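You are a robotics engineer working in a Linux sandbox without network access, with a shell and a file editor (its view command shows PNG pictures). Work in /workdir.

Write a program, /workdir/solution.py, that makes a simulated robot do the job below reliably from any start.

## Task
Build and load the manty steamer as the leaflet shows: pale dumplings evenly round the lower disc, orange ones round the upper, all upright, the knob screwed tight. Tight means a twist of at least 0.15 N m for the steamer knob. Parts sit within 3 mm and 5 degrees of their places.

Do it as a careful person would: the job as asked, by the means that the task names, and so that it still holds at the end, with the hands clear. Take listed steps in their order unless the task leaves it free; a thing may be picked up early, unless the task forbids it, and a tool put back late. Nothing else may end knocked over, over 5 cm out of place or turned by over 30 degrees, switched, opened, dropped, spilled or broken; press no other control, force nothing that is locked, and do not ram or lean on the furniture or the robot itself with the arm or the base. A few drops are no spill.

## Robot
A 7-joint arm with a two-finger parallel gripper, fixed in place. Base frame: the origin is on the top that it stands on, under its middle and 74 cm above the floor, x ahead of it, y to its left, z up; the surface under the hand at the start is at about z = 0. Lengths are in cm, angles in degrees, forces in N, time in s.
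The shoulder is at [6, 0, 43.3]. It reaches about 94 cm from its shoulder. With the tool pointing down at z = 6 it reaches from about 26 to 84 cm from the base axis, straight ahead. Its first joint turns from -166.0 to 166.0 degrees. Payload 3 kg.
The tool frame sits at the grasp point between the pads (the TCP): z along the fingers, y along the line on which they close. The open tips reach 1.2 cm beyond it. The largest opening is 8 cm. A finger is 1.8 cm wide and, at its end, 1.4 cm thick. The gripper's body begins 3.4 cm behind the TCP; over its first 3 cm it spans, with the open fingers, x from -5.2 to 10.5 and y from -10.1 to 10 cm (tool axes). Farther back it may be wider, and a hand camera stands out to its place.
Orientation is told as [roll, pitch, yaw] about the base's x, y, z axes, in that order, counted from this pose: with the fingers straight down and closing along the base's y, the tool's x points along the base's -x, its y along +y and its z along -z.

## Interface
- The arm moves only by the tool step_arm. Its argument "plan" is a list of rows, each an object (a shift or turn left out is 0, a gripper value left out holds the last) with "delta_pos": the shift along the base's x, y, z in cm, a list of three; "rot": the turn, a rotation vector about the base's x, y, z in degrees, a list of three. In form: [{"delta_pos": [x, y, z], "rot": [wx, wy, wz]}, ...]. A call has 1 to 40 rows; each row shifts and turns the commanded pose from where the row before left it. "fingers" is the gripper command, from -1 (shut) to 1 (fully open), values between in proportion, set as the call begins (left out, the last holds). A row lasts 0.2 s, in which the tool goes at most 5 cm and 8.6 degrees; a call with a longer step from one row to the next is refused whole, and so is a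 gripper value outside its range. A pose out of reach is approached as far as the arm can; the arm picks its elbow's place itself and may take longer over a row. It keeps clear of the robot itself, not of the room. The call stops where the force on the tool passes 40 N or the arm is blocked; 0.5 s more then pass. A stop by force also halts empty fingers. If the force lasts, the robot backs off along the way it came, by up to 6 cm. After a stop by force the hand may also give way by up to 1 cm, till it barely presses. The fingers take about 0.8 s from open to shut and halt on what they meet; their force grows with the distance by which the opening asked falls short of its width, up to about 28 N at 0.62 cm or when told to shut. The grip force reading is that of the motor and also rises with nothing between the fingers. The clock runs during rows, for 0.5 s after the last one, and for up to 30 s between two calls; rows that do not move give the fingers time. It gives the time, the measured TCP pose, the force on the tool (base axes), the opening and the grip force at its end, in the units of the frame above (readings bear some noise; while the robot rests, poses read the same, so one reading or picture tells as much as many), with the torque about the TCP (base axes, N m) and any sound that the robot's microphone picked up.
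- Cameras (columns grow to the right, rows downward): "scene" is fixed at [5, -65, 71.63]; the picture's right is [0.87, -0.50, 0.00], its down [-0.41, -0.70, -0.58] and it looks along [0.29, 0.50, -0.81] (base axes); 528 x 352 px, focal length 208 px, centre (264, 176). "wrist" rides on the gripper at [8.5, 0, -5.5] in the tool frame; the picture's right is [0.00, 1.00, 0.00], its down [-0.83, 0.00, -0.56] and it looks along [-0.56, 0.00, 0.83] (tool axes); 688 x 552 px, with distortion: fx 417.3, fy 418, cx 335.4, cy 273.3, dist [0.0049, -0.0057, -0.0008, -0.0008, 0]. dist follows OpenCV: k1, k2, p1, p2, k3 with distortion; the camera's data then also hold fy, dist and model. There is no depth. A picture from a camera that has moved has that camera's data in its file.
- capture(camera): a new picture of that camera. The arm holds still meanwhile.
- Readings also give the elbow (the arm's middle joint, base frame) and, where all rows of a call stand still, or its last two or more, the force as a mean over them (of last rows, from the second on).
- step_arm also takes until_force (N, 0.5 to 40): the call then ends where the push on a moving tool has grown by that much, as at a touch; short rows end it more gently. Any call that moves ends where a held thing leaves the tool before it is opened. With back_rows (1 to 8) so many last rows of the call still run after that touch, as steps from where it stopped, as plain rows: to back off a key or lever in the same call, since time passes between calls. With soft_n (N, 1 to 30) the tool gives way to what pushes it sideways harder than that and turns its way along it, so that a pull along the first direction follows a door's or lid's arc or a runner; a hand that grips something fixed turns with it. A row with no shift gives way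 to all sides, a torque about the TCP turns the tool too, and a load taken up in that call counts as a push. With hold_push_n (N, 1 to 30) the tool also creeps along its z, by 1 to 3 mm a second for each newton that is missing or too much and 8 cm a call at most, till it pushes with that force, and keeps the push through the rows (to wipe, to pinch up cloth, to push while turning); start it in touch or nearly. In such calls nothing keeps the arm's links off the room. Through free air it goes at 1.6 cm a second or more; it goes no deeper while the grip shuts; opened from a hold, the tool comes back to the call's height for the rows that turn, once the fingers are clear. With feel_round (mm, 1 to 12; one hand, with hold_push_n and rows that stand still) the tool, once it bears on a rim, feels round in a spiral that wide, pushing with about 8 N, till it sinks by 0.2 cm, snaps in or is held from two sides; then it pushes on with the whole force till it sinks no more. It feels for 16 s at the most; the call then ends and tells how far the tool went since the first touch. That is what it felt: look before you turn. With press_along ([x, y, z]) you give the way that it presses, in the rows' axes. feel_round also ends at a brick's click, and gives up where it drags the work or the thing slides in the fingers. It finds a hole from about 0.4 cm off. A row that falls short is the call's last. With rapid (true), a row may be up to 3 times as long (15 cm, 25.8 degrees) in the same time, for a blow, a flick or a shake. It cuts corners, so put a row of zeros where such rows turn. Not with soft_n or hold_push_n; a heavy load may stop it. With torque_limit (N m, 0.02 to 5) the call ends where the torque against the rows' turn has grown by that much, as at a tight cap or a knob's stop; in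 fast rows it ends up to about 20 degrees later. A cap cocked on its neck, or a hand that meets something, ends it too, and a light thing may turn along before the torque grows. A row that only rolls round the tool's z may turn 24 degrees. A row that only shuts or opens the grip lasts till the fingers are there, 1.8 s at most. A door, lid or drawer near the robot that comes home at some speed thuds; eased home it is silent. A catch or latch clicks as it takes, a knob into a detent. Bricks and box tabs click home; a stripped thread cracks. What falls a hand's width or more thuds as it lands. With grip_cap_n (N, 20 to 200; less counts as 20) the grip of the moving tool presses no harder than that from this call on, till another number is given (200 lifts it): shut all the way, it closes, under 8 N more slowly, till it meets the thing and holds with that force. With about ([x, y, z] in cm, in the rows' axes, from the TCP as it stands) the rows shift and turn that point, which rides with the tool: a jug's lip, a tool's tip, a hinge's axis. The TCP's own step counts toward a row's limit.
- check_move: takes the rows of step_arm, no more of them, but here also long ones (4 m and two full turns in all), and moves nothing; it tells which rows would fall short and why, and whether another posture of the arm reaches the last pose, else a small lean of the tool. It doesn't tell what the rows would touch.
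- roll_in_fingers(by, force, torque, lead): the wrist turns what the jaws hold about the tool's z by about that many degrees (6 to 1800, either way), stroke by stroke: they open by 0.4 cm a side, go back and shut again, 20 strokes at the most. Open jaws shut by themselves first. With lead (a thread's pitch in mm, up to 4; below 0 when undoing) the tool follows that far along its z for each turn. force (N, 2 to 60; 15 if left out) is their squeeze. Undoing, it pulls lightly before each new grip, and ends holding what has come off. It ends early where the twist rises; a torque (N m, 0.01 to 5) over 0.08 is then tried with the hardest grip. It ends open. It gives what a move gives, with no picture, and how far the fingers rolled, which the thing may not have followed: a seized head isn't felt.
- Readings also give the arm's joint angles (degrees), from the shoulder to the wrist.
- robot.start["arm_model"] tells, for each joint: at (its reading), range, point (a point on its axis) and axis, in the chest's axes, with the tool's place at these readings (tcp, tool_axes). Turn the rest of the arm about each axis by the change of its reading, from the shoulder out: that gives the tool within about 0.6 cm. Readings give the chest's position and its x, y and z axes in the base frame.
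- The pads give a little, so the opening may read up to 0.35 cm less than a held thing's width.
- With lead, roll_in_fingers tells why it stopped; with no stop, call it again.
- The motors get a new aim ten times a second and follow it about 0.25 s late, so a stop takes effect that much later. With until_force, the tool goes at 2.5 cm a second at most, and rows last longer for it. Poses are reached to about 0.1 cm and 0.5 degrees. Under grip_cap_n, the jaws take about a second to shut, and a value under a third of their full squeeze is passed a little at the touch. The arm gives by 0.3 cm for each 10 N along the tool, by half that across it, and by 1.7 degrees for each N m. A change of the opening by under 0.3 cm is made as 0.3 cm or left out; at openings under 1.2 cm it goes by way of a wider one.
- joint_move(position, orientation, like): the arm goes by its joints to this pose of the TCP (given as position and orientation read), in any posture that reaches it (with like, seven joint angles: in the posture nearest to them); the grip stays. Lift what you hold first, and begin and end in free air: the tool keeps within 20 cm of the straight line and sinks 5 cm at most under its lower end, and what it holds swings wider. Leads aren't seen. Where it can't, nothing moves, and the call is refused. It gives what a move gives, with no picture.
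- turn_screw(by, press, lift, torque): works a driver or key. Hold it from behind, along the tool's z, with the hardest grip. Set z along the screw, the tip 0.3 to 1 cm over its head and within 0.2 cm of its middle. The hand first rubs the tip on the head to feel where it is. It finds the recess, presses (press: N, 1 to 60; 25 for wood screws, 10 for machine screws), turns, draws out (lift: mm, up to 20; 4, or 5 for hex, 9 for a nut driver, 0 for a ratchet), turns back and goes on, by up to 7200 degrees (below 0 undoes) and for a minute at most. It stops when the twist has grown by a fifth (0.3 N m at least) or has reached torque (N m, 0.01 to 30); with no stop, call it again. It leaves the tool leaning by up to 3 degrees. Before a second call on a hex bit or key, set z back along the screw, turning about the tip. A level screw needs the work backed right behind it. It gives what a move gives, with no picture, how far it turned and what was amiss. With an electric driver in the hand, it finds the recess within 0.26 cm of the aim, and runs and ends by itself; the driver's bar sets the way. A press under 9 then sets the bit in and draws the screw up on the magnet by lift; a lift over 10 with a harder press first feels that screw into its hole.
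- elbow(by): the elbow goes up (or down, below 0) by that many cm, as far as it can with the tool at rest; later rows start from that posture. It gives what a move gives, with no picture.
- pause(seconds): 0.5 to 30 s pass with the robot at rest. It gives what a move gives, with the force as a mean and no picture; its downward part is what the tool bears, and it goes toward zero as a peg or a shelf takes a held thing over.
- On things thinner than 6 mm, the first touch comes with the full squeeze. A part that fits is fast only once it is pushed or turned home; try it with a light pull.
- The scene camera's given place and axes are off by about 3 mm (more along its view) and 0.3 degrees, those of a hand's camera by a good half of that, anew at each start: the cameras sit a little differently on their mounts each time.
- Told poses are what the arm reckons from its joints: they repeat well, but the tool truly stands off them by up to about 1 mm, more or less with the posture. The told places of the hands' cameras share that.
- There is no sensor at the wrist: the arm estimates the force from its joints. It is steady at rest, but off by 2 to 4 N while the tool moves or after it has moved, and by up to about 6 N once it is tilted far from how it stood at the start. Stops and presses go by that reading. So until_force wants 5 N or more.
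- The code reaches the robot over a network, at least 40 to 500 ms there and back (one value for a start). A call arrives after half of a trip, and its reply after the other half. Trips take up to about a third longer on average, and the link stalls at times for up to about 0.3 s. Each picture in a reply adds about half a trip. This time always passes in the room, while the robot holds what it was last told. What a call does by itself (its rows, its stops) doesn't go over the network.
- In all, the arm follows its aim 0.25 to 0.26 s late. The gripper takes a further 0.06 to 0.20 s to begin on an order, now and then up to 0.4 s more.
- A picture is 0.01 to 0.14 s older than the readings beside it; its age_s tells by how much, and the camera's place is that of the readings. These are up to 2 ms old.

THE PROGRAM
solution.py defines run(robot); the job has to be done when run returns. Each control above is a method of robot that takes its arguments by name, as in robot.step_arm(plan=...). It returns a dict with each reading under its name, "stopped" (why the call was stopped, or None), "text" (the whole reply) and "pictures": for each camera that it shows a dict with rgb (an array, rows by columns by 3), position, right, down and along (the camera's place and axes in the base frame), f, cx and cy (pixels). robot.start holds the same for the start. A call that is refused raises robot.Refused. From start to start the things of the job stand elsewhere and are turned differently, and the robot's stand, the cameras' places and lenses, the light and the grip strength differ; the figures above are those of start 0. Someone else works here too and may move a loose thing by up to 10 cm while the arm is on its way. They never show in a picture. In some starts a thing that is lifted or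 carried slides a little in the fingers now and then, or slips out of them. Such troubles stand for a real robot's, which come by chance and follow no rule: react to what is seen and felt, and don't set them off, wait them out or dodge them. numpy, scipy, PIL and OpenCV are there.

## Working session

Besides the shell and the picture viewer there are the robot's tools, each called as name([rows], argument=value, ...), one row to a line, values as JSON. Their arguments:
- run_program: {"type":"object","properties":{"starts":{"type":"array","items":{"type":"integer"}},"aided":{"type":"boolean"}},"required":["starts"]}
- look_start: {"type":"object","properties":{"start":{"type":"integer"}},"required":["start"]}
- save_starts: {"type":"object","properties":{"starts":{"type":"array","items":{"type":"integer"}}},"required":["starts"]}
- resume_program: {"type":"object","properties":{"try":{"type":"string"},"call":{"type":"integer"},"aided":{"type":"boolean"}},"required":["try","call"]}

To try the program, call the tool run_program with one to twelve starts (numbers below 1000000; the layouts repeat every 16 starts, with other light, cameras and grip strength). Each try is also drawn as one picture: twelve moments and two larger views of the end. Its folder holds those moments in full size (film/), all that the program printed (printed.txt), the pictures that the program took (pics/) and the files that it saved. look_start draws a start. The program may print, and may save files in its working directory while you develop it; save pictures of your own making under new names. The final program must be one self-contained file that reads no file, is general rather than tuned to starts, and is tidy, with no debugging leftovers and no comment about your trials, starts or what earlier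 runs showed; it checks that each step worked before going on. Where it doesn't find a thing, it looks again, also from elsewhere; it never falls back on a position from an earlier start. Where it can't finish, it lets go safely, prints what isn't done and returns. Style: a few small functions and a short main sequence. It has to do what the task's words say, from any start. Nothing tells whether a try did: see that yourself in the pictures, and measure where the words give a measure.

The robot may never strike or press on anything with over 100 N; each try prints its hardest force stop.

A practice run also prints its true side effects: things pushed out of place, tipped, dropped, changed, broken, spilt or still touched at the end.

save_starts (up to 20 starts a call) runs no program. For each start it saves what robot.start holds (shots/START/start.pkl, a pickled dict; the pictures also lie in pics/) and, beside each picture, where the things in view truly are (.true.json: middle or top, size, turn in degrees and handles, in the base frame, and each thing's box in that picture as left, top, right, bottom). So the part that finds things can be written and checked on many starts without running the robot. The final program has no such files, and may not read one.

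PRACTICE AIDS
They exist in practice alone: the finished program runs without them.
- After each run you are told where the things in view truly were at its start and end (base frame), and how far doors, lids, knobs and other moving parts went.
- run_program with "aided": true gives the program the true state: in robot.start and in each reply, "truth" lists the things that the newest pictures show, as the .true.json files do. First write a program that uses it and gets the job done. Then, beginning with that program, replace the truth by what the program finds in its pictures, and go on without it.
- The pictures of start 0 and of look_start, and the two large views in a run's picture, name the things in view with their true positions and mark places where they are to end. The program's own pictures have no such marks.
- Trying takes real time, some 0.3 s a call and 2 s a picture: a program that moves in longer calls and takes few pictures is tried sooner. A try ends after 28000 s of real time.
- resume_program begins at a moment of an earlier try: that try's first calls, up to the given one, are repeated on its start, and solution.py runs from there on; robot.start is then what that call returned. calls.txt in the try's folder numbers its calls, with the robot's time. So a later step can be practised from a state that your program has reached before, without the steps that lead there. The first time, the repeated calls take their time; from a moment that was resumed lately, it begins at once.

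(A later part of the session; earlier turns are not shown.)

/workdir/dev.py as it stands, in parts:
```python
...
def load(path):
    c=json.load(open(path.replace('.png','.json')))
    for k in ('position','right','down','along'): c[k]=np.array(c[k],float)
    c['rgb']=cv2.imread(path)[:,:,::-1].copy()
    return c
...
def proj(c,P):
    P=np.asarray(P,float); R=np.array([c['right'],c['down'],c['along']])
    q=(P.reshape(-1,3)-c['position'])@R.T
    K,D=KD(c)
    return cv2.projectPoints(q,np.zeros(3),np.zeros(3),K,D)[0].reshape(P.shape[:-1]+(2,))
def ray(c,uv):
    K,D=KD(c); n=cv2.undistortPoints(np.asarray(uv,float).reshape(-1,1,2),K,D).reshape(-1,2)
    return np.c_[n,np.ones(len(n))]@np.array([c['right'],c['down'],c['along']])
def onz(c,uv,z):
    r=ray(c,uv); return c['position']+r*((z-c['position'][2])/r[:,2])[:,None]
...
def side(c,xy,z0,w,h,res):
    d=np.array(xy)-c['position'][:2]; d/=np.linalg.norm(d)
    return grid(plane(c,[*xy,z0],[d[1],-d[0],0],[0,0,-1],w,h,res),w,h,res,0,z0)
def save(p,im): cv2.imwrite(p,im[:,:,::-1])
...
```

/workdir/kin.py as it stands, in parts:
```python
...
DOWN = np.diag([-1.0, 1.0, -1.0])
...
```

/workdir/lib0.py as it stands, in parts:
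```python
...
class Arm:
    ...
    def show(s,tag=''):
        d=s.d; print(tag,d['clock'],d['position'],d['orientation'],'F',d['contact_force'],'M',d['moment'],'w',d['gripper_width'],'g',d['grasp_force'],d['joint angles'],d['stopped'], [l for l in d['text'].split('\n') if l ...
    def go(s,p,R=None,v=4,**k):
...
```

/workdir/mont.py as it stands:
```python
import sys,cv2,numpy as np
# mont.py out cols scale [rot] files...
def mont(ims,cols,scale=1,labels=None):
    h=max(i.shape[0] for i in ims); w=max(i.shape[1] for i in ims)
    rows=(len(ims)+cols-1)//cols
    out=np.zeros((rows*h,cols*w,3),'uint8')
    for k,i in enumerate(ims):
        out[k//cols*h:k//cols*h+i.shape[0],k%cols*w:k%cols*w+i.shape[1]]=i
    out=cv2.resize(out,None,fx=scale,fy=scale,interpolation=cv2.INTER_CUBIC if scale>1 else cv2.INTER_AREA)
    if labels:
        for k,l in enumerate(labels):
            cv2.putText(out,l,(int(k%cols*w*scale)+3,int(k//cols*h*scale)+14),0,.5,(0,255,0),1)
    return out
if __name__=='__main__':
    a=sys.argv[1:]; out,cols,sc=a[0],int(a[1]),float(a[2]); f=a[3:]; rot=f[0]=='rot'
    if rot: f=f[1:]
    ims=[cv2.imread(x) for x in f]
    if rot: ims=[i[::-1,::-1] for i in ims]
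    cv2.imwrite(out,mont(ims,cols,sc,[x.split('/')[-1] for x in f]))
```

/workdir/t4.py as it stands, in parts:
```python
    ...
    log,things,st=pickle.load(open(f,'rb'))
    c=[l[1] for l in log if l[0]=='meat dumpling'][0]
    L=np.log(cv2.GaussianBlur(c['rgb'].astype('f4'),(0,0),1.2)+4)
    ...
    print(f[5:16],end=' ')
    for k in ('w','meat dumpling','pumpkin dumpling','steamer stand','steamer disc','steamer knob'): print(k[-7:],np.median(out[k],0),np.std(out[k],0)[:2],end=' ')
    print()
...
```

View /workdir/v/a.png

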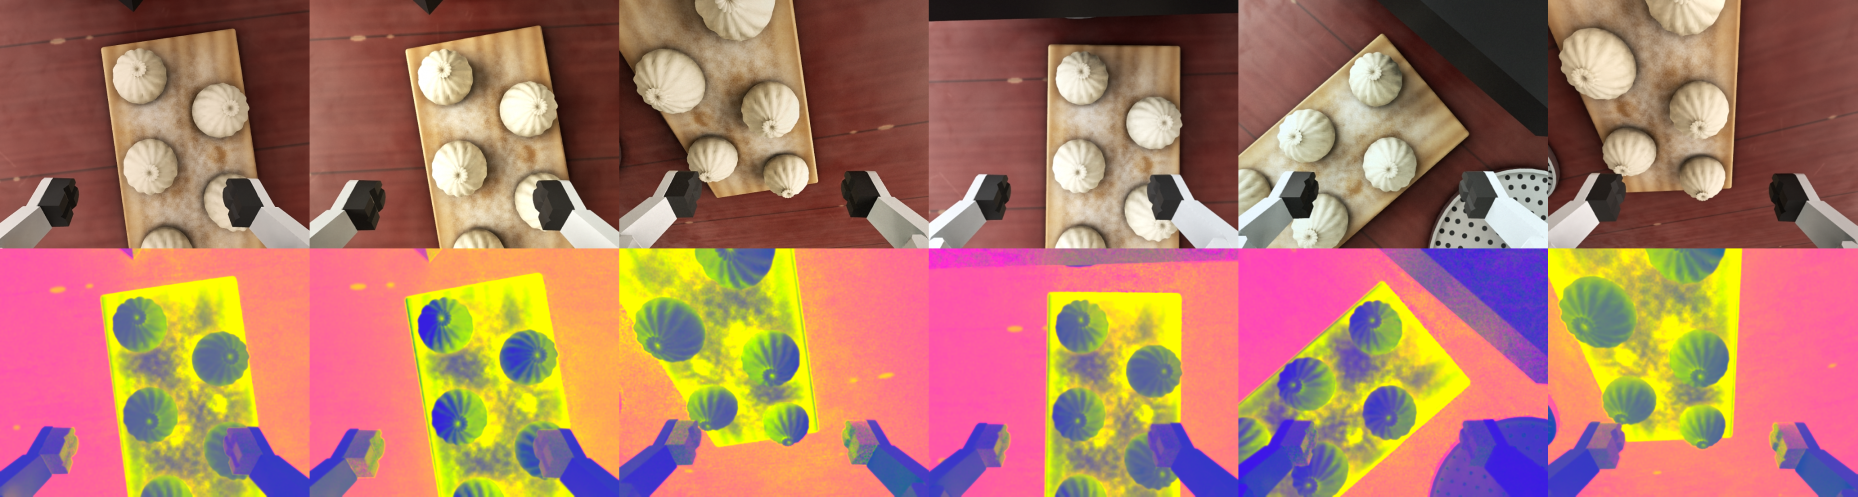

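```bash
cd /workdir && cat > t5.py <<'E'
import pickle,glob
from dev import *
from kin import *
from scipy.optimize import least_squares
Ro=Rotation
np.set_printoptions(precision=3,suppress=True,linewidth=150)
def holes(c):
    g=np.log(cv2.GaussianBlur(c['rgb'][...,1].astype('f4'),(0,0),.8)+8)
    top=cv2.morphologyEx(g,cv2.MORPH_BLACKHAT,cv2.getStructuringElement(2,(25,25)))
    n,lab,st,cen=cv2.connectedComponentsWithStats((top>.55).astype('u1'))
    ok=[i for i in range(1,n) if 15<st[i,4]<400 and st[i,4]>.6*st[i,2]*st[i,3] and st[i,0]>0 and st[i,1]>0 and st[i,1]+st[i,3]<552]
    return cen[ok]
RR=np.array([2.55,3.93,5.3,6.7,8.08,9.18])
D=[]
for f in sorted(glob.glob('runs/007*/data.pkl')):
    log,things,st=pickle.load(open(f,'rb'))
    t=min([np.array(t['centre'][:2]) for t in things if t['name']=='steamer disc'],key=lambda c:np.hypot(c[0]-6,c[1]))
    V=[]
    for tag,c,_,d in log:
        if tag.startswith('disc'):
            uv=holes(c); r=np.hypot(*(onz(c,uv,.3)[:,:2]-t).T); k=abs(r[:,None]-RR).argmin(1); ok=abs(r-RR[k])<.45
            R=Ro.from_euler('xyz',d['orientation'],degrees=True).as_matrix()@DOWN
            V.append((c['position'],ray(c,uv[ok]),k[ok],R))
    D.append((t,V))
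def res(x):
    out=[]
    for i,(t,V) in enumerate(D):
        e=x[7+8*i:15+8*i]
        for j,(o,rays,k,R) in enumerate(V[:4]):
            o=o+R@e[:3]; r=Ro.from_rotvec(R@np.radians(e[3:6])).apply(rays)
            P=o+r*((x[6]-o[2])/r[:,2])[:,None]
            out.append((np.hypot(*(P[:,:2]-t-e[6:]).T)-x[k])*(1 if j<3 else .3))
        out.append(e[:6]*.03)
    return np.concatenate(out)
s=least_squares(res,np.r_[RR,.3,np.zeros(8*len(D))],loss='cauchy',f_scale=.03); x=s.x
print(x[:7],np.median(abs(s.fun))); print(x[7:].reshape(-1,8))
for i,(t,V) in enumerate(D):
    e=x[7+8*i:15+8*i]
    for o,rays,k,R in V:
        o=o+R@e[:3]; r=Ro.from_rotvec(R@np.radians(e[3:6])).apply(rays)
        def f(y):
            M=Ro.from_rotvec(np.radians([y[3],y[4],0])).as_matrix(); oo=(o-[*(t+e[6:]),x[6]]-y[:3])@M; rr=r@M
            P=oo-rr*(oo[2]/rr[:,2])[:,None]; f.P=P; return np.hypot(*P[:,:2].T)-x[k]
        u=least_squares(f,np.zeros(5),loss='cauchy',f_scale=.03); 
        if i<3: print(i,len(k),u.x,np.median(abs(u.fun)).round(4))
an=np.degrees(np.arctan2(f.P[:,1],f.P[:,0]))
print([360/np.median(np.diff(np.sort(an[k==j]))) for j in range(6)])
ims=[]
c=load('runs/003_start6/pics/024_wrist.png'); ims.append(side(c,[57.2,-42.8],3,8,8,.02))
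c=load('runs/003_start6/pics/015_wrist.png'); ims.append(side(c,[65.5,-42.8],3,8,8,.02))
log,things,st=pickle.load(open('runs/007_start3/data.pkl','rb'))
for n in (8,9,10,12,14):
    c=log[n][1]; 
    for xy in ([23.9,15.5],[32.5,14.1],[35.7,6.6]):
        u,v=proj(c,[*xy,3]); 
        if 30<u<650 and 30<v<520 and len(ims)<4: ims.append(side(c,xy,3,8,8,.02)); print('elev',np.degrees(np.arctan2(c['position'][2]-3,np.hypot(*(c['position'][:2]-xy)))))
save('v/a.png',np.hstack(ims))
E
python3 t5.py
```

```text
[2.5   3.838 5.187 6.528 7.873 8.944 0.601] 0.006026918514890322
[[-0.111 -0.009  0.211  0.144  0.057 -0.172 -0.035 -0.028]
 [-0.212  0.08   0.472  0.089 -0.111 -0.137 -0.022  0.054]
 [-0.134 -0.165 -0.193 -0.193 -0.07  -0.281 -0.037  0.018]
 [ 0.227  0.059 -0.249 -0.011 -0.207 -0.01  -0.014  0.071]
 [-0.222  0.082 -0.132  0.113  0.172  0.302  0.042 -0.011]
 [-0.271  0.079  0.096  0.003 -0.096  0.012 -0.008 -0.054]]
0 148 [-0.005  0.007 -0.01  -0.069  0.033] 0.005
0 148 [ 0.015  0.005 -0.001 -0.036  0.001] 0.0038
0 146 [-0.001 -0.008  0.005 -0.03   0.081] 0.004
0 131 [ 0.018  0.001 -0.009  0.028  0.011] 0.0038
1 133 [ 0.004 -0.009  0.003  0.036  0.068] 0.0047
1 147 [-0.009  0.005 -0.009  0.046 -0.058] 0.0036
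1 145 [ 0.01  -0.002  0.002  0.039  0.041] 0.0039
1 118 [ 0.009 -0.004 -0.029  0.246  0.119] 0.0049
2 140 [ 0.006 -0.006 -0.01   0.013 -0.018] 0.0045
2 146 [-0.011 -0.006 -0.     0.041 -0.021] 0.0046
2 134 [ 0.001  0.005  0.     0.05  -0.023] 0.0049
2 117 [ 0.023 -0.013 -0.009  0.119 -0.031] 0.0042
[np.float64(12.024065301435026), np.float64(18.01219298952073), np.float64(23.946216046980606), np.float64(30.00938551761827), np.float64(35.8551014826961), np.float64(41.86440411723851)]
elev 32.27262373206865
elev 39.088298563155
```

View /workdir/v/a.png

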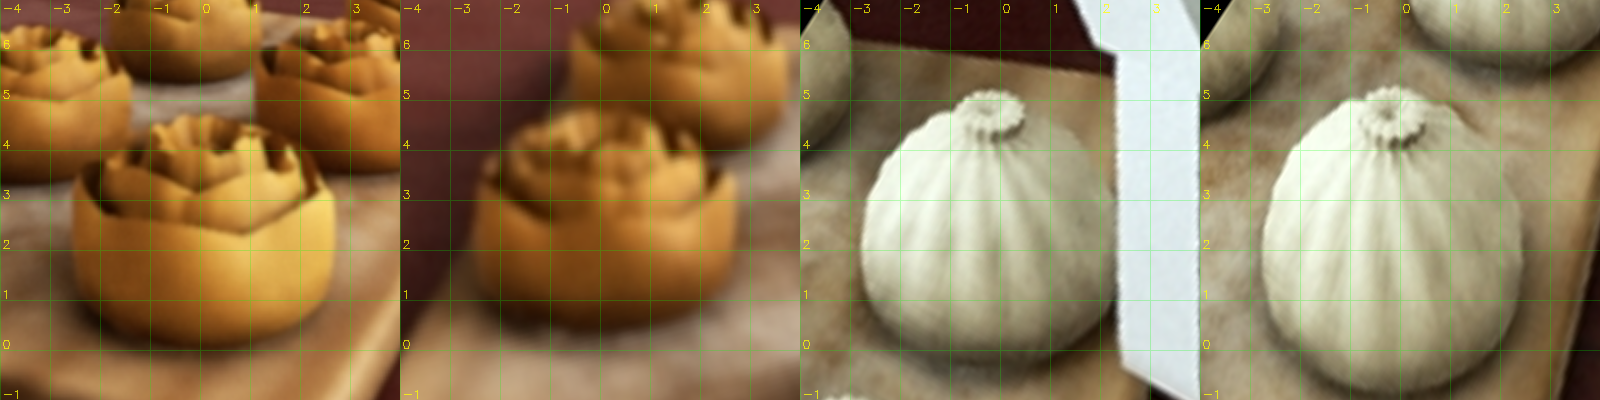

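```bash
mkdir -p /workdir/src && cd /workdir && cat > src/a_head.py <<'E'
"""Build and load the manty steamer: disc, pale dumplings, disc, orange dumplings, knob.

Lengths are in cm and angles in degrees, in the robot's base frame unless said otherwise.
"""
from dataclasses import dataclass

import cv2
import numpy as np
from scipy.optimize import least_squares
from scipy.spatial.transform import Rotation, Slerp

UP = np.array([0.0, 0.0, 1.0])
DOWN = np.diag([-1.0, 1.0, -1.0])  # the tool's axes at orientation zero


# ---------------------------------------------------------------- the parts

@dataclass(eq=False)
class Kind:
    """A round part. Colours are told as the logarithms of green, red/green and green/blue."""
    name: str
    count: int
    profile: list  # (radius, height) of the circles that span its outline
    solids: list  # (inner radius, outer radius, height) of the tubes that the hand has to miss
    contrast: tuple  # the mix of colours in which it is brighter than its surroundings
    colours: tuple  # the lowest and highest colours inside its outline
    grip_height: float = 0.0
    opening: float = 0.0  # of the fingers, to pass over it
    squeeze: float = 0.0  # the opening asked to hold it


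@dataclass(eq=False)
class Thing:
    kind: Kind
    at: np.ndarray  # the middle of its foot


STEEL = (4.0, -0.2, -0.2), (6.0, 0.25, 0.3)
STAND = Kind("stand", 1, [(8.0, 0.1), (8.0, 0.4)], [(0, 8.0, 0.6), (0, 0.5, 14.8)], (0, -1, 0), STEEL)
DISC = Kind("disc", 2, [(10.0, 0.1), (10.0, 1.2)], [(9.6, 10.0, 1.2), (0, 1.3, 5.6)], (0, -1, 0), STEEL,
            4.5, 5.0, 0.0)
PALE = Kind("pale dumpling", 5, [(2.1, 0.0), (2.45, 0.5), (2.5, 1.1), (2.25, 1.8), (1.6, 2.6), (0.65, 3.6)],
            [(0, 2.55, 2.0), (0, 1.6, 3.7)], (0.7, -2, 0), ((4.3, -0.15, -0.05), (6.0, 0.22, 0.4)), 1.5, 6.2, 4.4)
ORANGE = Kind("orange dumpling", 5, [(2.1, 0.0), (2.45, 0.5), (2.55, 1.2), (2.45, 1.9), (1.8, 2.6), (1.0, 3.1)],
              [(0, 2.55, 3.2)], (0, 0, 1), ((3.3, 0.2, 0.65), (5.6, 0.8, 2.0)), 1.5, 6.2, 4.4)
KNOB = Kind("knob", 1, [(1.2, 0.0), (1.87, 2.0), (1.87, 3.3), (1.55, 3.7)], [(0, 1.9, 3.7)], (-0.4, -1, 0),
            ((0.0, -0.2, -0.3), (4.5, 0.22, 0.3)), 3.0, 5.6, 0.0)

BOARD_TOP = 1.2
COLLAR_TOP = 2.2  # of the stand; the lower disc rests on it
ROD_TOP = 14.8
HUB_HEIGHT = 5.6
DISC_FLOOR = 0.6
HOLE_RINGS = np.array([2.5, 3.838, 5.187, 6.528, 7.873, 8.944])  # radii of a disc's perforations
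RING = 6.2  # radius of the circle of dumplings on the leaflet


def polar(radius, angle, z=0.0):
    radius, angle, z = np.broadcast_arrays(radius, np.radians(angle), z)
    return np.stack([radius * np.cos(angle), radius * np.sin(angle), z], -1)


def bearing(v):
    return np.degrees(np.arctan2(v[..., 1], v[..., 0]))


def span(v):
    """The level length of a vector."""
    return np.hypot(v[..., 0], v[..., 1])


def wrap(angle):
    return (angle + 180) % 360 - 180


def turn(vector):
    return Rotation.from_rotvec(vector, degrees=True).as_matrix()


def attitude(heading, tilt):
    """Tool axes for a grip whose fingers close along a level line; a positive tilt raises the camera."""
    angles = np.stack(np.broadcast_arrays(heading, tilt), -1)
    return Rotation.from_euler("ZY", angles, degrees=True).as_matrix() @ DOWN


def circles(profile, step):
    return np.concatenate([polar(radius, np.arange(0, 360, step), z) for radius, z in profile])


def finger_points(opening):
    """Points round both fingers, in tool axes."""
    sections = [(1.2, 1.4), (0.2, 1.4), (-0.8, 1.5), (-2.1, 2.1), (-3.4, 2.7)]
    return np.array([[x, side * (opening / 2 + y), z] for side in (-1, 1) for z, thickness in sections
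                     for x in (-0.9, 0.0, 0.9) for y in (0.0, thickness)])


E
cat > src/b_vision.py <<'E'
# ---------------------------------------------------------------- seeing

class View:
    """A picture of the wrist camera, freed of distortion, and the pose that it was taken from."""

    def __init__(self, picture, tcp, tool, opening, mount):
        self.picture, self.tool = picture, tool
        self.lens = np.array([[picture["f"], 0, picture["cx"]], [0, picture.get("fy", picture["f"]), picture["cy"]],
                              [0, 0, 1.0]])
        rgb = cv2.undistort(np.float32(picture["rgb"]), self.lens, np.array(picture.get("dist", np.zeros(5))))
        red, green, blue = cv2.split(np.log(cv2.GaussianBlur(rgb, (0, 0), 0.8) + 8))
        self.colour = cv2.merge([green, red - green, green - blue])
        self.correct(mount)
        hidden = np.zeros(green.shape, np.uint8)
        for finger in np.split(tcp + finger_points(opening) @ tool.T, 2):
            cv2.fillConvexPoly(hidden, cv2.convexHull(np.int32(self.project(finger))), 1)
        hidden = cv2.dilate(hidden, np.ones((25, 25), np.uint8))
        hidden[:3] = hidden[-3:] = hidden[:, :3] = hidden[:, -3:] = 1
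        self.colour[hidden > 0] = np.nan

    def correct(self, mount):
        """Allow for the camera's shift and turn on its mount (six numbers, in tool axes)."""
        self.origin = self.picture["position"] + self.tool @ mount[:3]
        self.axes = np.array([self.picture[k] for k in ("right", "down", "along")]) @ turn(self.tool @ mount[3:]).T

    def project(self, points):
        image = (points - self.origin) @ (self.lens @ self.axes).T
        return image[..., :2] / np.maximum(image[..., 2:], 1e-3)

    def on_plane(self, pixels, point, normal=UP):
        rays = np.c_[pixels, np.ones(len(pixels))] @ np.linalg.inv(self.lens @ self.axes).T
        return self.origin + rays * ((point - self.origin) @ normal / (rays @ normal))[:, None]

    def sample(self, pixels):
        """The colours at a table of pixels; NaN outside the picture and on the fingers."""
        return cv2.remap(self.colour, np.float32(np.clip(pixels, -9, 9999)), None, cv2.INTER_LINEAR,
                         borderValue=(np.nan,) * 3)

    def holes(self):
        """The pixels of small dark round spots."""
        shade = np.nan_to_num(self.colour[..., 0], nan=0.0)
        dark = cv2.morphologyEx(shade, cv2.MORPH_BLACKHAT, cv2.getStructuringElement(cv2.MORPH_ELLIPSE, (27, 27)))
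        _, _, stats, middles = cv2.connectedComponentsWithStats(np.uint8((dark > 0.5) | (shade == 0)))
        width, height, area = stats[:, 2:].T
        return middles[(area > 10) & (area < 450) & (area > 0.55 * width * height)]


def outline(view, kind, at):
    """Points of the kind's outline, from its foot, and their outward directions in the picture."""
    points = circles(kind.profile, 3)
    outward = polar(1.0, np.arange(0, 360, 6))[:, :2]
    return points[np.argmax(view.project(at + points) @ outward.T, 0)], outward


def edge_score(view, kind, feet):
    """How well the outline is borne out, from 0 to 1, at each of some places close together."""
    points, outward = outline(view, kind, feet.mean(0))
    pixels = view.project(feet[:, None] + points)
    step = (view.sample(pixels - 2.5 * outward) - view.sample(pixels + 2.5 * outward)) @ kind.contrast
    seen = np.isfinite(step).sum(1)
    return np.nansum(np.tanh(step / 0.2), 1) / np.maximum(seen, 0.7 * len(points))


def snap_to_edges(view, kind, at):
    """Shift a place by a few pixels so that the outline lies on the picture's edges."""
    points, outward = outline(view, kind, at)
    pixels, offsets = view.project(at + points), np.arange(-6, 6.1, 0.5)
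    across = view.sample(pixels[:, None] + offsets[:, None] * outward[:, None]) @ kind.contrast
    fall = np.nan_to_num(across[:, :-4] - across[:, 4:])
    weight = np.clip(fall.max(1) / 0.15, 0, 1) * np.isfinite(across).all(1)
    edges = pixels + offsets[2:-2][fall.argmax(1), None] * outward

    def misfit(shift):
        return weight * ((view.project(at + [*shift, 0] + points) - edges) * outward).sum(1)
    return at + [*least_squares(misfit, np.zeros(2), loss="soft_l1").x, 0]


def fit_outline(view, kind, near, reach):
    """The best place for the kind within reach of a guess at the same height, and its score."""
    steps = np.linspace(-reach, reach, 2 * int(reach / 0.12) + 1)
    feet = near + np.stack(np.meshgrid(steps, steps, 0.0), -1).reshape(-1, 3)
    at = snap_to_edges(view, kind, feet[edge_score(view, kind, feet).argmax()])
    inside = view.sample(view.project(at + circles(kind.profile, 15) * [0.6, 0.6, 1])[None])[0]
    inside = inside[np.isfinite(inside[:, 0])]
    lowest, highest = kind.colours
    fitting = ((inside > lowest) & (inside < highest)).all(1)
    return at, edge_score(view, kind, at[None])[0] if len(inside) and fitting.mean() > 0.6 else 0.0


def round_spots(view, kind, level):
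    """Rough places all over the picture where something as wide as the kind stands on this level."""
    radius, height = max(kind.profile)
    cell = 0.25
    steps = np.arange(-70, 70, cell)
    grid = np.stack(np.meshgrid(steps + view.origin[0], steps + view.origin[1], level + height), -1)[:, :, 0]
    flat = cv2.GaussianBlur(view.sample(view.project(grid)) @ np.float32(kind.contrast), (0, 0), 1)
    slope = np.nan_to_num(np.stack(np.gradient(flat)))
    slope /= np.sqrt((slope ** 2).sum(0) + 0.03 ** 2)
    size = int(radius / cell) + 3
    offset = np.mgrid[-size:size + 1, -size:size + 1]
    distance = np.maximum(np.hypot(*offset), 1)
    ring = np.exp(-(distance - radius / cell) ** 2)
    votes = -sum(cv2.filter2D(s, -1, o / distance * ring / ring.sum()) for s, o in zip(slope, offset))
    peaks = (votes > 0.3) & (votes == cv2.dilate(votes, np.ones((9, 9), np.uint8)))
    return grid[peaks] - height * UP


def ring_misfit(view, pixels, floor, normal=UP):
    """How far each spot lies from the nearest ring of holes of a disc whose floor has this middle."""
    radii = np.linalg.norm(view.on_plane(pixels, floor, normal) - floor, axis=1)
    return radii - HOLE_RINGS[np.abs(radii[:, None] - HOLE_RINGS).argmin(1)]


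def fit_disc(view, near, reach=1.5):
    """A disc's foot, its axis and the pixels of its holes, from a guess of the foot; None if it isn't there."""
    pixels = view.holes()
    spots = view.on_plane(pixels, near + DISC_FLOOR * UP)
    steps = np.arange(-reach, reach + 0.01, 0.1)
    floors = near + np.stack(np.meshgrid(steps, steps, DISC_FLOOR), -1).reshape(-1, 3)
    off = np.abs(span(spots - floors[:, None])[..., None] - HOLE_RINGS).min(-1)
    floor = floors[np.exp(-(off / 0.25) ** 2).sum(1).argmax()]

    def pose(x):
        return floor + x[:3], turn([*x[3:], 0]) @ UP
    x = np.zeros(5)
    for slack in (0.15, 0.03):
        x = least_squares(lambda x: ring_misfit(view, pixels, *pose(x)), x, loss="arctan", f_scale=slack).x
    floor, axis = pose(x)
    good = np.abs(ring_misfit(view, pixels, floor, axis)) < 0.04
    on_disc = np.linalg.norm(view.on_plane(pixels, floor, axis) - floor, axis=1) < 9.3
    if good.sum() < max(25, 0.6 * on_disc.sum()):
        return None
    return floor - DISC_FLOOR * axis, axis, pixels[good]


E
cat > t6.py <<'E'
import pickle,glob,time,sys
exec(open('src/a_head.py').read()+open('src/b_vision.py').read())
np.set_printoptions(precision=2,suppress=True,linewidth=170)
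M=np.array([[-0.111,-0.009,0.211,0.144,0.057,-0.172],[-0.212,0.08,0.472,0.089,-0.111,-0.137],[-0.134,-0.165,-0.193,-0.193,-0.07,-0.281],[0.227,0.059,-0.249,-0.011,-0.207,-0.01],[-0.222,0.082,-0.132,0.113,0.172,0.302],[-0.271,0.079,0.096,0.003,-0.096,0.012]])
N={'steamer stand':STAND,'steamer disc':DISC,'meat dumpling':PALE,'pumpkin dumpling':ORANGE,'steamer knob':KNOB}
def mk(c,d,m): return View(c,np.array(d['position']),Rotation.from_euler('xyz',d['orientation'],degrees=True).as_matrix()@DOWN,d['gripper_width'],m)
def data():
    for f,m in zip(sorted(glob.glob('runs/007*/data.pkl')),M):
        log,things,st=pickle.load(open(f,'rb'))
        yield f,m,log,[(N[t['name']],np.array([*t['centre'][:2],t['foot_top_z'][0]])) for t in things if t['name'] in N]
if __name__=='__main__':
  for f,m,log,T in data():
    t0=time.time()
    V=[mk(c,d,np.zeros(6)) for tag,c,_,d in log if tag=='survey']
    print(f)
    for k in N.values():
        lev=1.2 if k in (PALE,ORANGE) else 0
        F=[fit_outline(v,k,p,1.5) for v in V for p in round_spots(v,k,lev)]
        tr=[p for kk,p in T if kk is k]
        best=[max([(s,span(a-p)) for a,s in F if span(a-p)<2],default=(0,0)) for p in tr]
        bad=sorted([s for a,s in F if min(span(a-p) for p in tr)>2.5])[-3:]
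        print('  ',k.name,len(F),np.array(best).T.round(2).tolist(),'false',np.array(bad))
    print(time.time()-t0)
E
python3 t6.py
```

```text
runs/007_start0/data.pkl
   stand 49 [[0.99], [0.24]] false [0.41 0.42 0.44]
   disc 23 [[0.99, 0.99], [0.14, 0.23]] false [0.27 0.29 0.38]
   pale dumpling 935 [[0.95, 0.98, 0.98, 0.99, 0.98], [0.05, 0.06, 0.2, 0.11, 0.18]] false [0.77 0.78 0.96]
   orange dumpling 105 [[0.97, 0.99, 0.99, 0.99, 0.99], [0.14, 0.18, 0.26, 0.16, 0.19]] false [0. 0. 0.]
   knob 366 [[0.99], [0.26]] false [0.49 0.51 0.51]
10.89639401435852
runs/007_start1/data.pkl
   stand 59 [[0.97], [0.3]] false [0.35 0.39 0.41]
   disc 27 [[0.99, 0.99], [0.24, 0.15]] false [0.3  0.32 0.35]
   pale dumpling 1071 [[0.93, 0.96, 0.98, 0.99, 0.98], [0.19, 0.06, 0.07, 0.27, 0.3]] false [0.78 0.79 0.96]
   orange dumpling 131 [[0.95, 0.98, 0.97, 0.96, 0.95], [0.16, 0.17, 0.17, 0.22, 0.29]] false [0. 0. 0.]
   knob 461 [[0.99], [0.2]] false [0.55 0.56 0.57]
12.952627658843994
runs/007_start10/data.pkl
   stand 61 [[1.0], [0.23]] false [0.4  0.42 0.43]
   disc 20 [[1.0, 0.99], [0.35, 0.29]] false [0.   0.25 0.28]
   pale dumpling 1214 [[0.93, 0.9, 0.94, 0.96, 0.98], [0.04, 0.18, 0.34, 0.2, 0.23]] false [0.75 0.82 0.82]
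   orange dumpling 130 [[0.82, 0.93, 0.89, 0.88, 0.85], [0.09, 0.22, 0.16, 0.52, 0.15]] false [0. 0. 0.]
   knob 579 [[0.99], [0.14]] false [0.57 0.57 0.59]
13.765095472335815
runs/007_start2/data.pkl
   stand 44 [[0.99], [0.12]] false [0.38 0.38 0.43]
   disc 18 [[0.99, 0.99], [0.13, 0.25]] false [0.28 0.28 0.33]
   pale dumpling 1021 [[0.96, 0.96, 0.96, 0.99, 0.98], [0.06, 0.23, 0.18, 0.11, 0.19]] false [0.79 0.79 0.81]
   orange dumpling 131 [[0.98, 0.99, 0.99, 0.99, 0.99], [0.19, 0.29, 0.3, 0.21, 0.35]] false [0. 0. 0.]
   knob 338 [[0.99], [0.41]] false [0.49 0.5  0.53]
10.750577449798584
runs/007_start3/data.pkl
   stand 52 [[0.98], [0.18]] false [0.39 0.4  0.41]
   disc 30 [[0.99, 0.99], [0.14, 0.34]] false [0.28 0.28 0.29]
   pale dumpling 977 [[0.96, 0.96, 0.95, 0.99, 0.96], [0.12, 0.06, 0.03, 0.2, 0.26]] false [0.82 0.87 0.88]
   orange dumpling 135 [[0.97, 0.99, 0.98, 0.99, 0.98], [0.26, 0.22, 0.3, 0.18, 0.29]] false [0. 0. 0.]
   knob 336 [[0.99], [0.13]] false [0.49 0.5  0.52]
9.6720449924469
runs/007_start7/data.pkl
   stand 53 [[0.99], [0.3]] false [0.38 0.38 0.43]
   disc 23 [[1.0, 1.0], [0.25, 0.26]] false [0.31 0.32 0.38]
   pale dumpling 959 [[0.97, 0.98, 0.97, 1.0, 0.99], [0.27, 0.22, 0.27, 0.36, 0.41]] false [0.65 0.68 0.73]
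   orange dumpling 116 [[0.96, 0.98, 0.99, 1.0, 0.99], [0.38, 0.38, 0.31, 0.29, 0.33]] false [0. 0. 0.]
   knob 393 [[0.99], [0.22]] false [0.52 0.55 0.56]
7.346467018127441
```

```bash
cd /workdir && sed -i 's/votes > 0.3)/votes > 0.45)/' src/b_vision.py && cat > t7.py <<'E'
from t6 import *
from dev import save
from mont import mont
ims=[];E={}
def crop(v,k,a,txt,s=1.5):
    im=cv2.undistort(v.picture['rgb'],v.lens,np.array(v.picture['dist'])); p,_=outline(v,k,a); uv=v.project(a+p); c=uv.mean(0); r=max(np.ptp(uv,axis=0))*.5*s
    A=np.array([[100/r,0,100-c[0]*100/r],[0,100/r,100-c[1]*100/r]]); o=cv2.warpAffine(im,A,(200,200),flags=cv2.INTER_CUBIC)
    for u in uv@A[:,:2].T+A[:,2]: cv2.circle(o,tuple(np.int32(u.round())),1,(0,255,0),-1)
    cv2.putText(o,txt,(2,12),0,.4,(0,255,255),1); return o
if __name__=='__main__':
  for f,m,log,T in data():
    V=[mk(c,d,m) for tag,c,_,d in log if tag=='survey']
    tr=[p for kk,p in T if kk is PALE]
    F=[(v,)+fit_outline(v,PALE,p,1.5) for v in V for p in round_spots(v,PALE,1.2)]
    print(len(F),[round(max(s for v,a,s in F if span(a-p)<2),2) for p in tr])
    v,a,s=max([x for x in F if min(span(x[1]-p) for p in tr)>2.5],key=lambda x:x[2]); ims.append(crop(v,PALE,a,f'false {s:.2f}',3))
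    for tag,c,_,d in log:
        if tag=='survey': continue
        v=mk(c,d,m)
        for k,p in T:
            if np.linalg.norm(p-v.origin)>32 or k.name.split()[0] not in tag.replace('meat','pale').replace('pumpkin','orange'): continue
            if k is DISC:
                r=fit_disc(v,p+[.8,-.7,0]); E.setdefault('discholes',[]).append(np.r_[r[0]-p,len(r[2])]); continue
            a,s=fit_outline(v,k,p+[.8,-.7,0],1.5)
            if s>.7: E.setdefault(k.name,[]).append(np.r_[(a-p)[:2],(a-p)@((p-v.origin)*[1,1,0]/span(p-v.origin)),s])
            if span(p-d['position'])<1 and k is not STAND: ims.append(crop(v,k,a,f'{(a-p)[:2]} {s:.2f}'))
  for k,e in E.items(): e=np.array(e); print(k,len(e),e.mean(0),e.std(0),abs(e).max(0),e[:,-1].min())
  save('v/a.png',mont(ims,8))
E
python3 t7.py
```

```text
226 [np.float64(0.95), np.float64(0.98), np.float64(0.98), np.float64(0.99), np.float64(0.98)]
296 [np.float64(0.93), np.float64(0.95), np.float64(0.97), np.float64(0.99), np.float64(0.98)]
343 [np.float64(0.93), np.float64(0.91), np.float64(0.94), np.float64(0.96), np.float64(0.98)]
242 [np.float64(0.96), np.float64(0.96), np.float64(0.97), np.float64(0.99), np.float64(0.98)]
262 [np.float64(0.96), np.float64(0.96), np.float64(0.95), np.float64(0.99), np.float64(0.96)]
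252 [np.float64(0.96), np.float64(0.98), np.float64(0.97), np.float64(1.0), np.float64(0.99)]
discholes 24 [ -0.01   0.01  -0.   132.33] [ 0.03  0.04  0.01 14.92] [  0.05   0.08   0.03 151.  ] 102.0
stand 19 [0.04 0.04 0.07 0.78] [0.09 0.05 0.07 0.07] [0.22 0.11 0.23 0.94] 0.7122752875920595
knob 4 [0.04 0.02 0.05 0.93] [0.07 0.03 0.07 0.01] [0.16 0.06 0.16 0.94] 0.9220336509038048
pale dumpling 17 [0.04 0.05 0.07 0.83] [0.07 0.09 0.1  0.06] [0.25 0.25 0.34 0.93] 0.7263256642580805
orange dumpling 15 [ 0.14 -0.04  0.18  0.83] [0.11 0.13 0.13 0.07] [0.38 0.33 0.38 0.94] 0.7332291670278788
```

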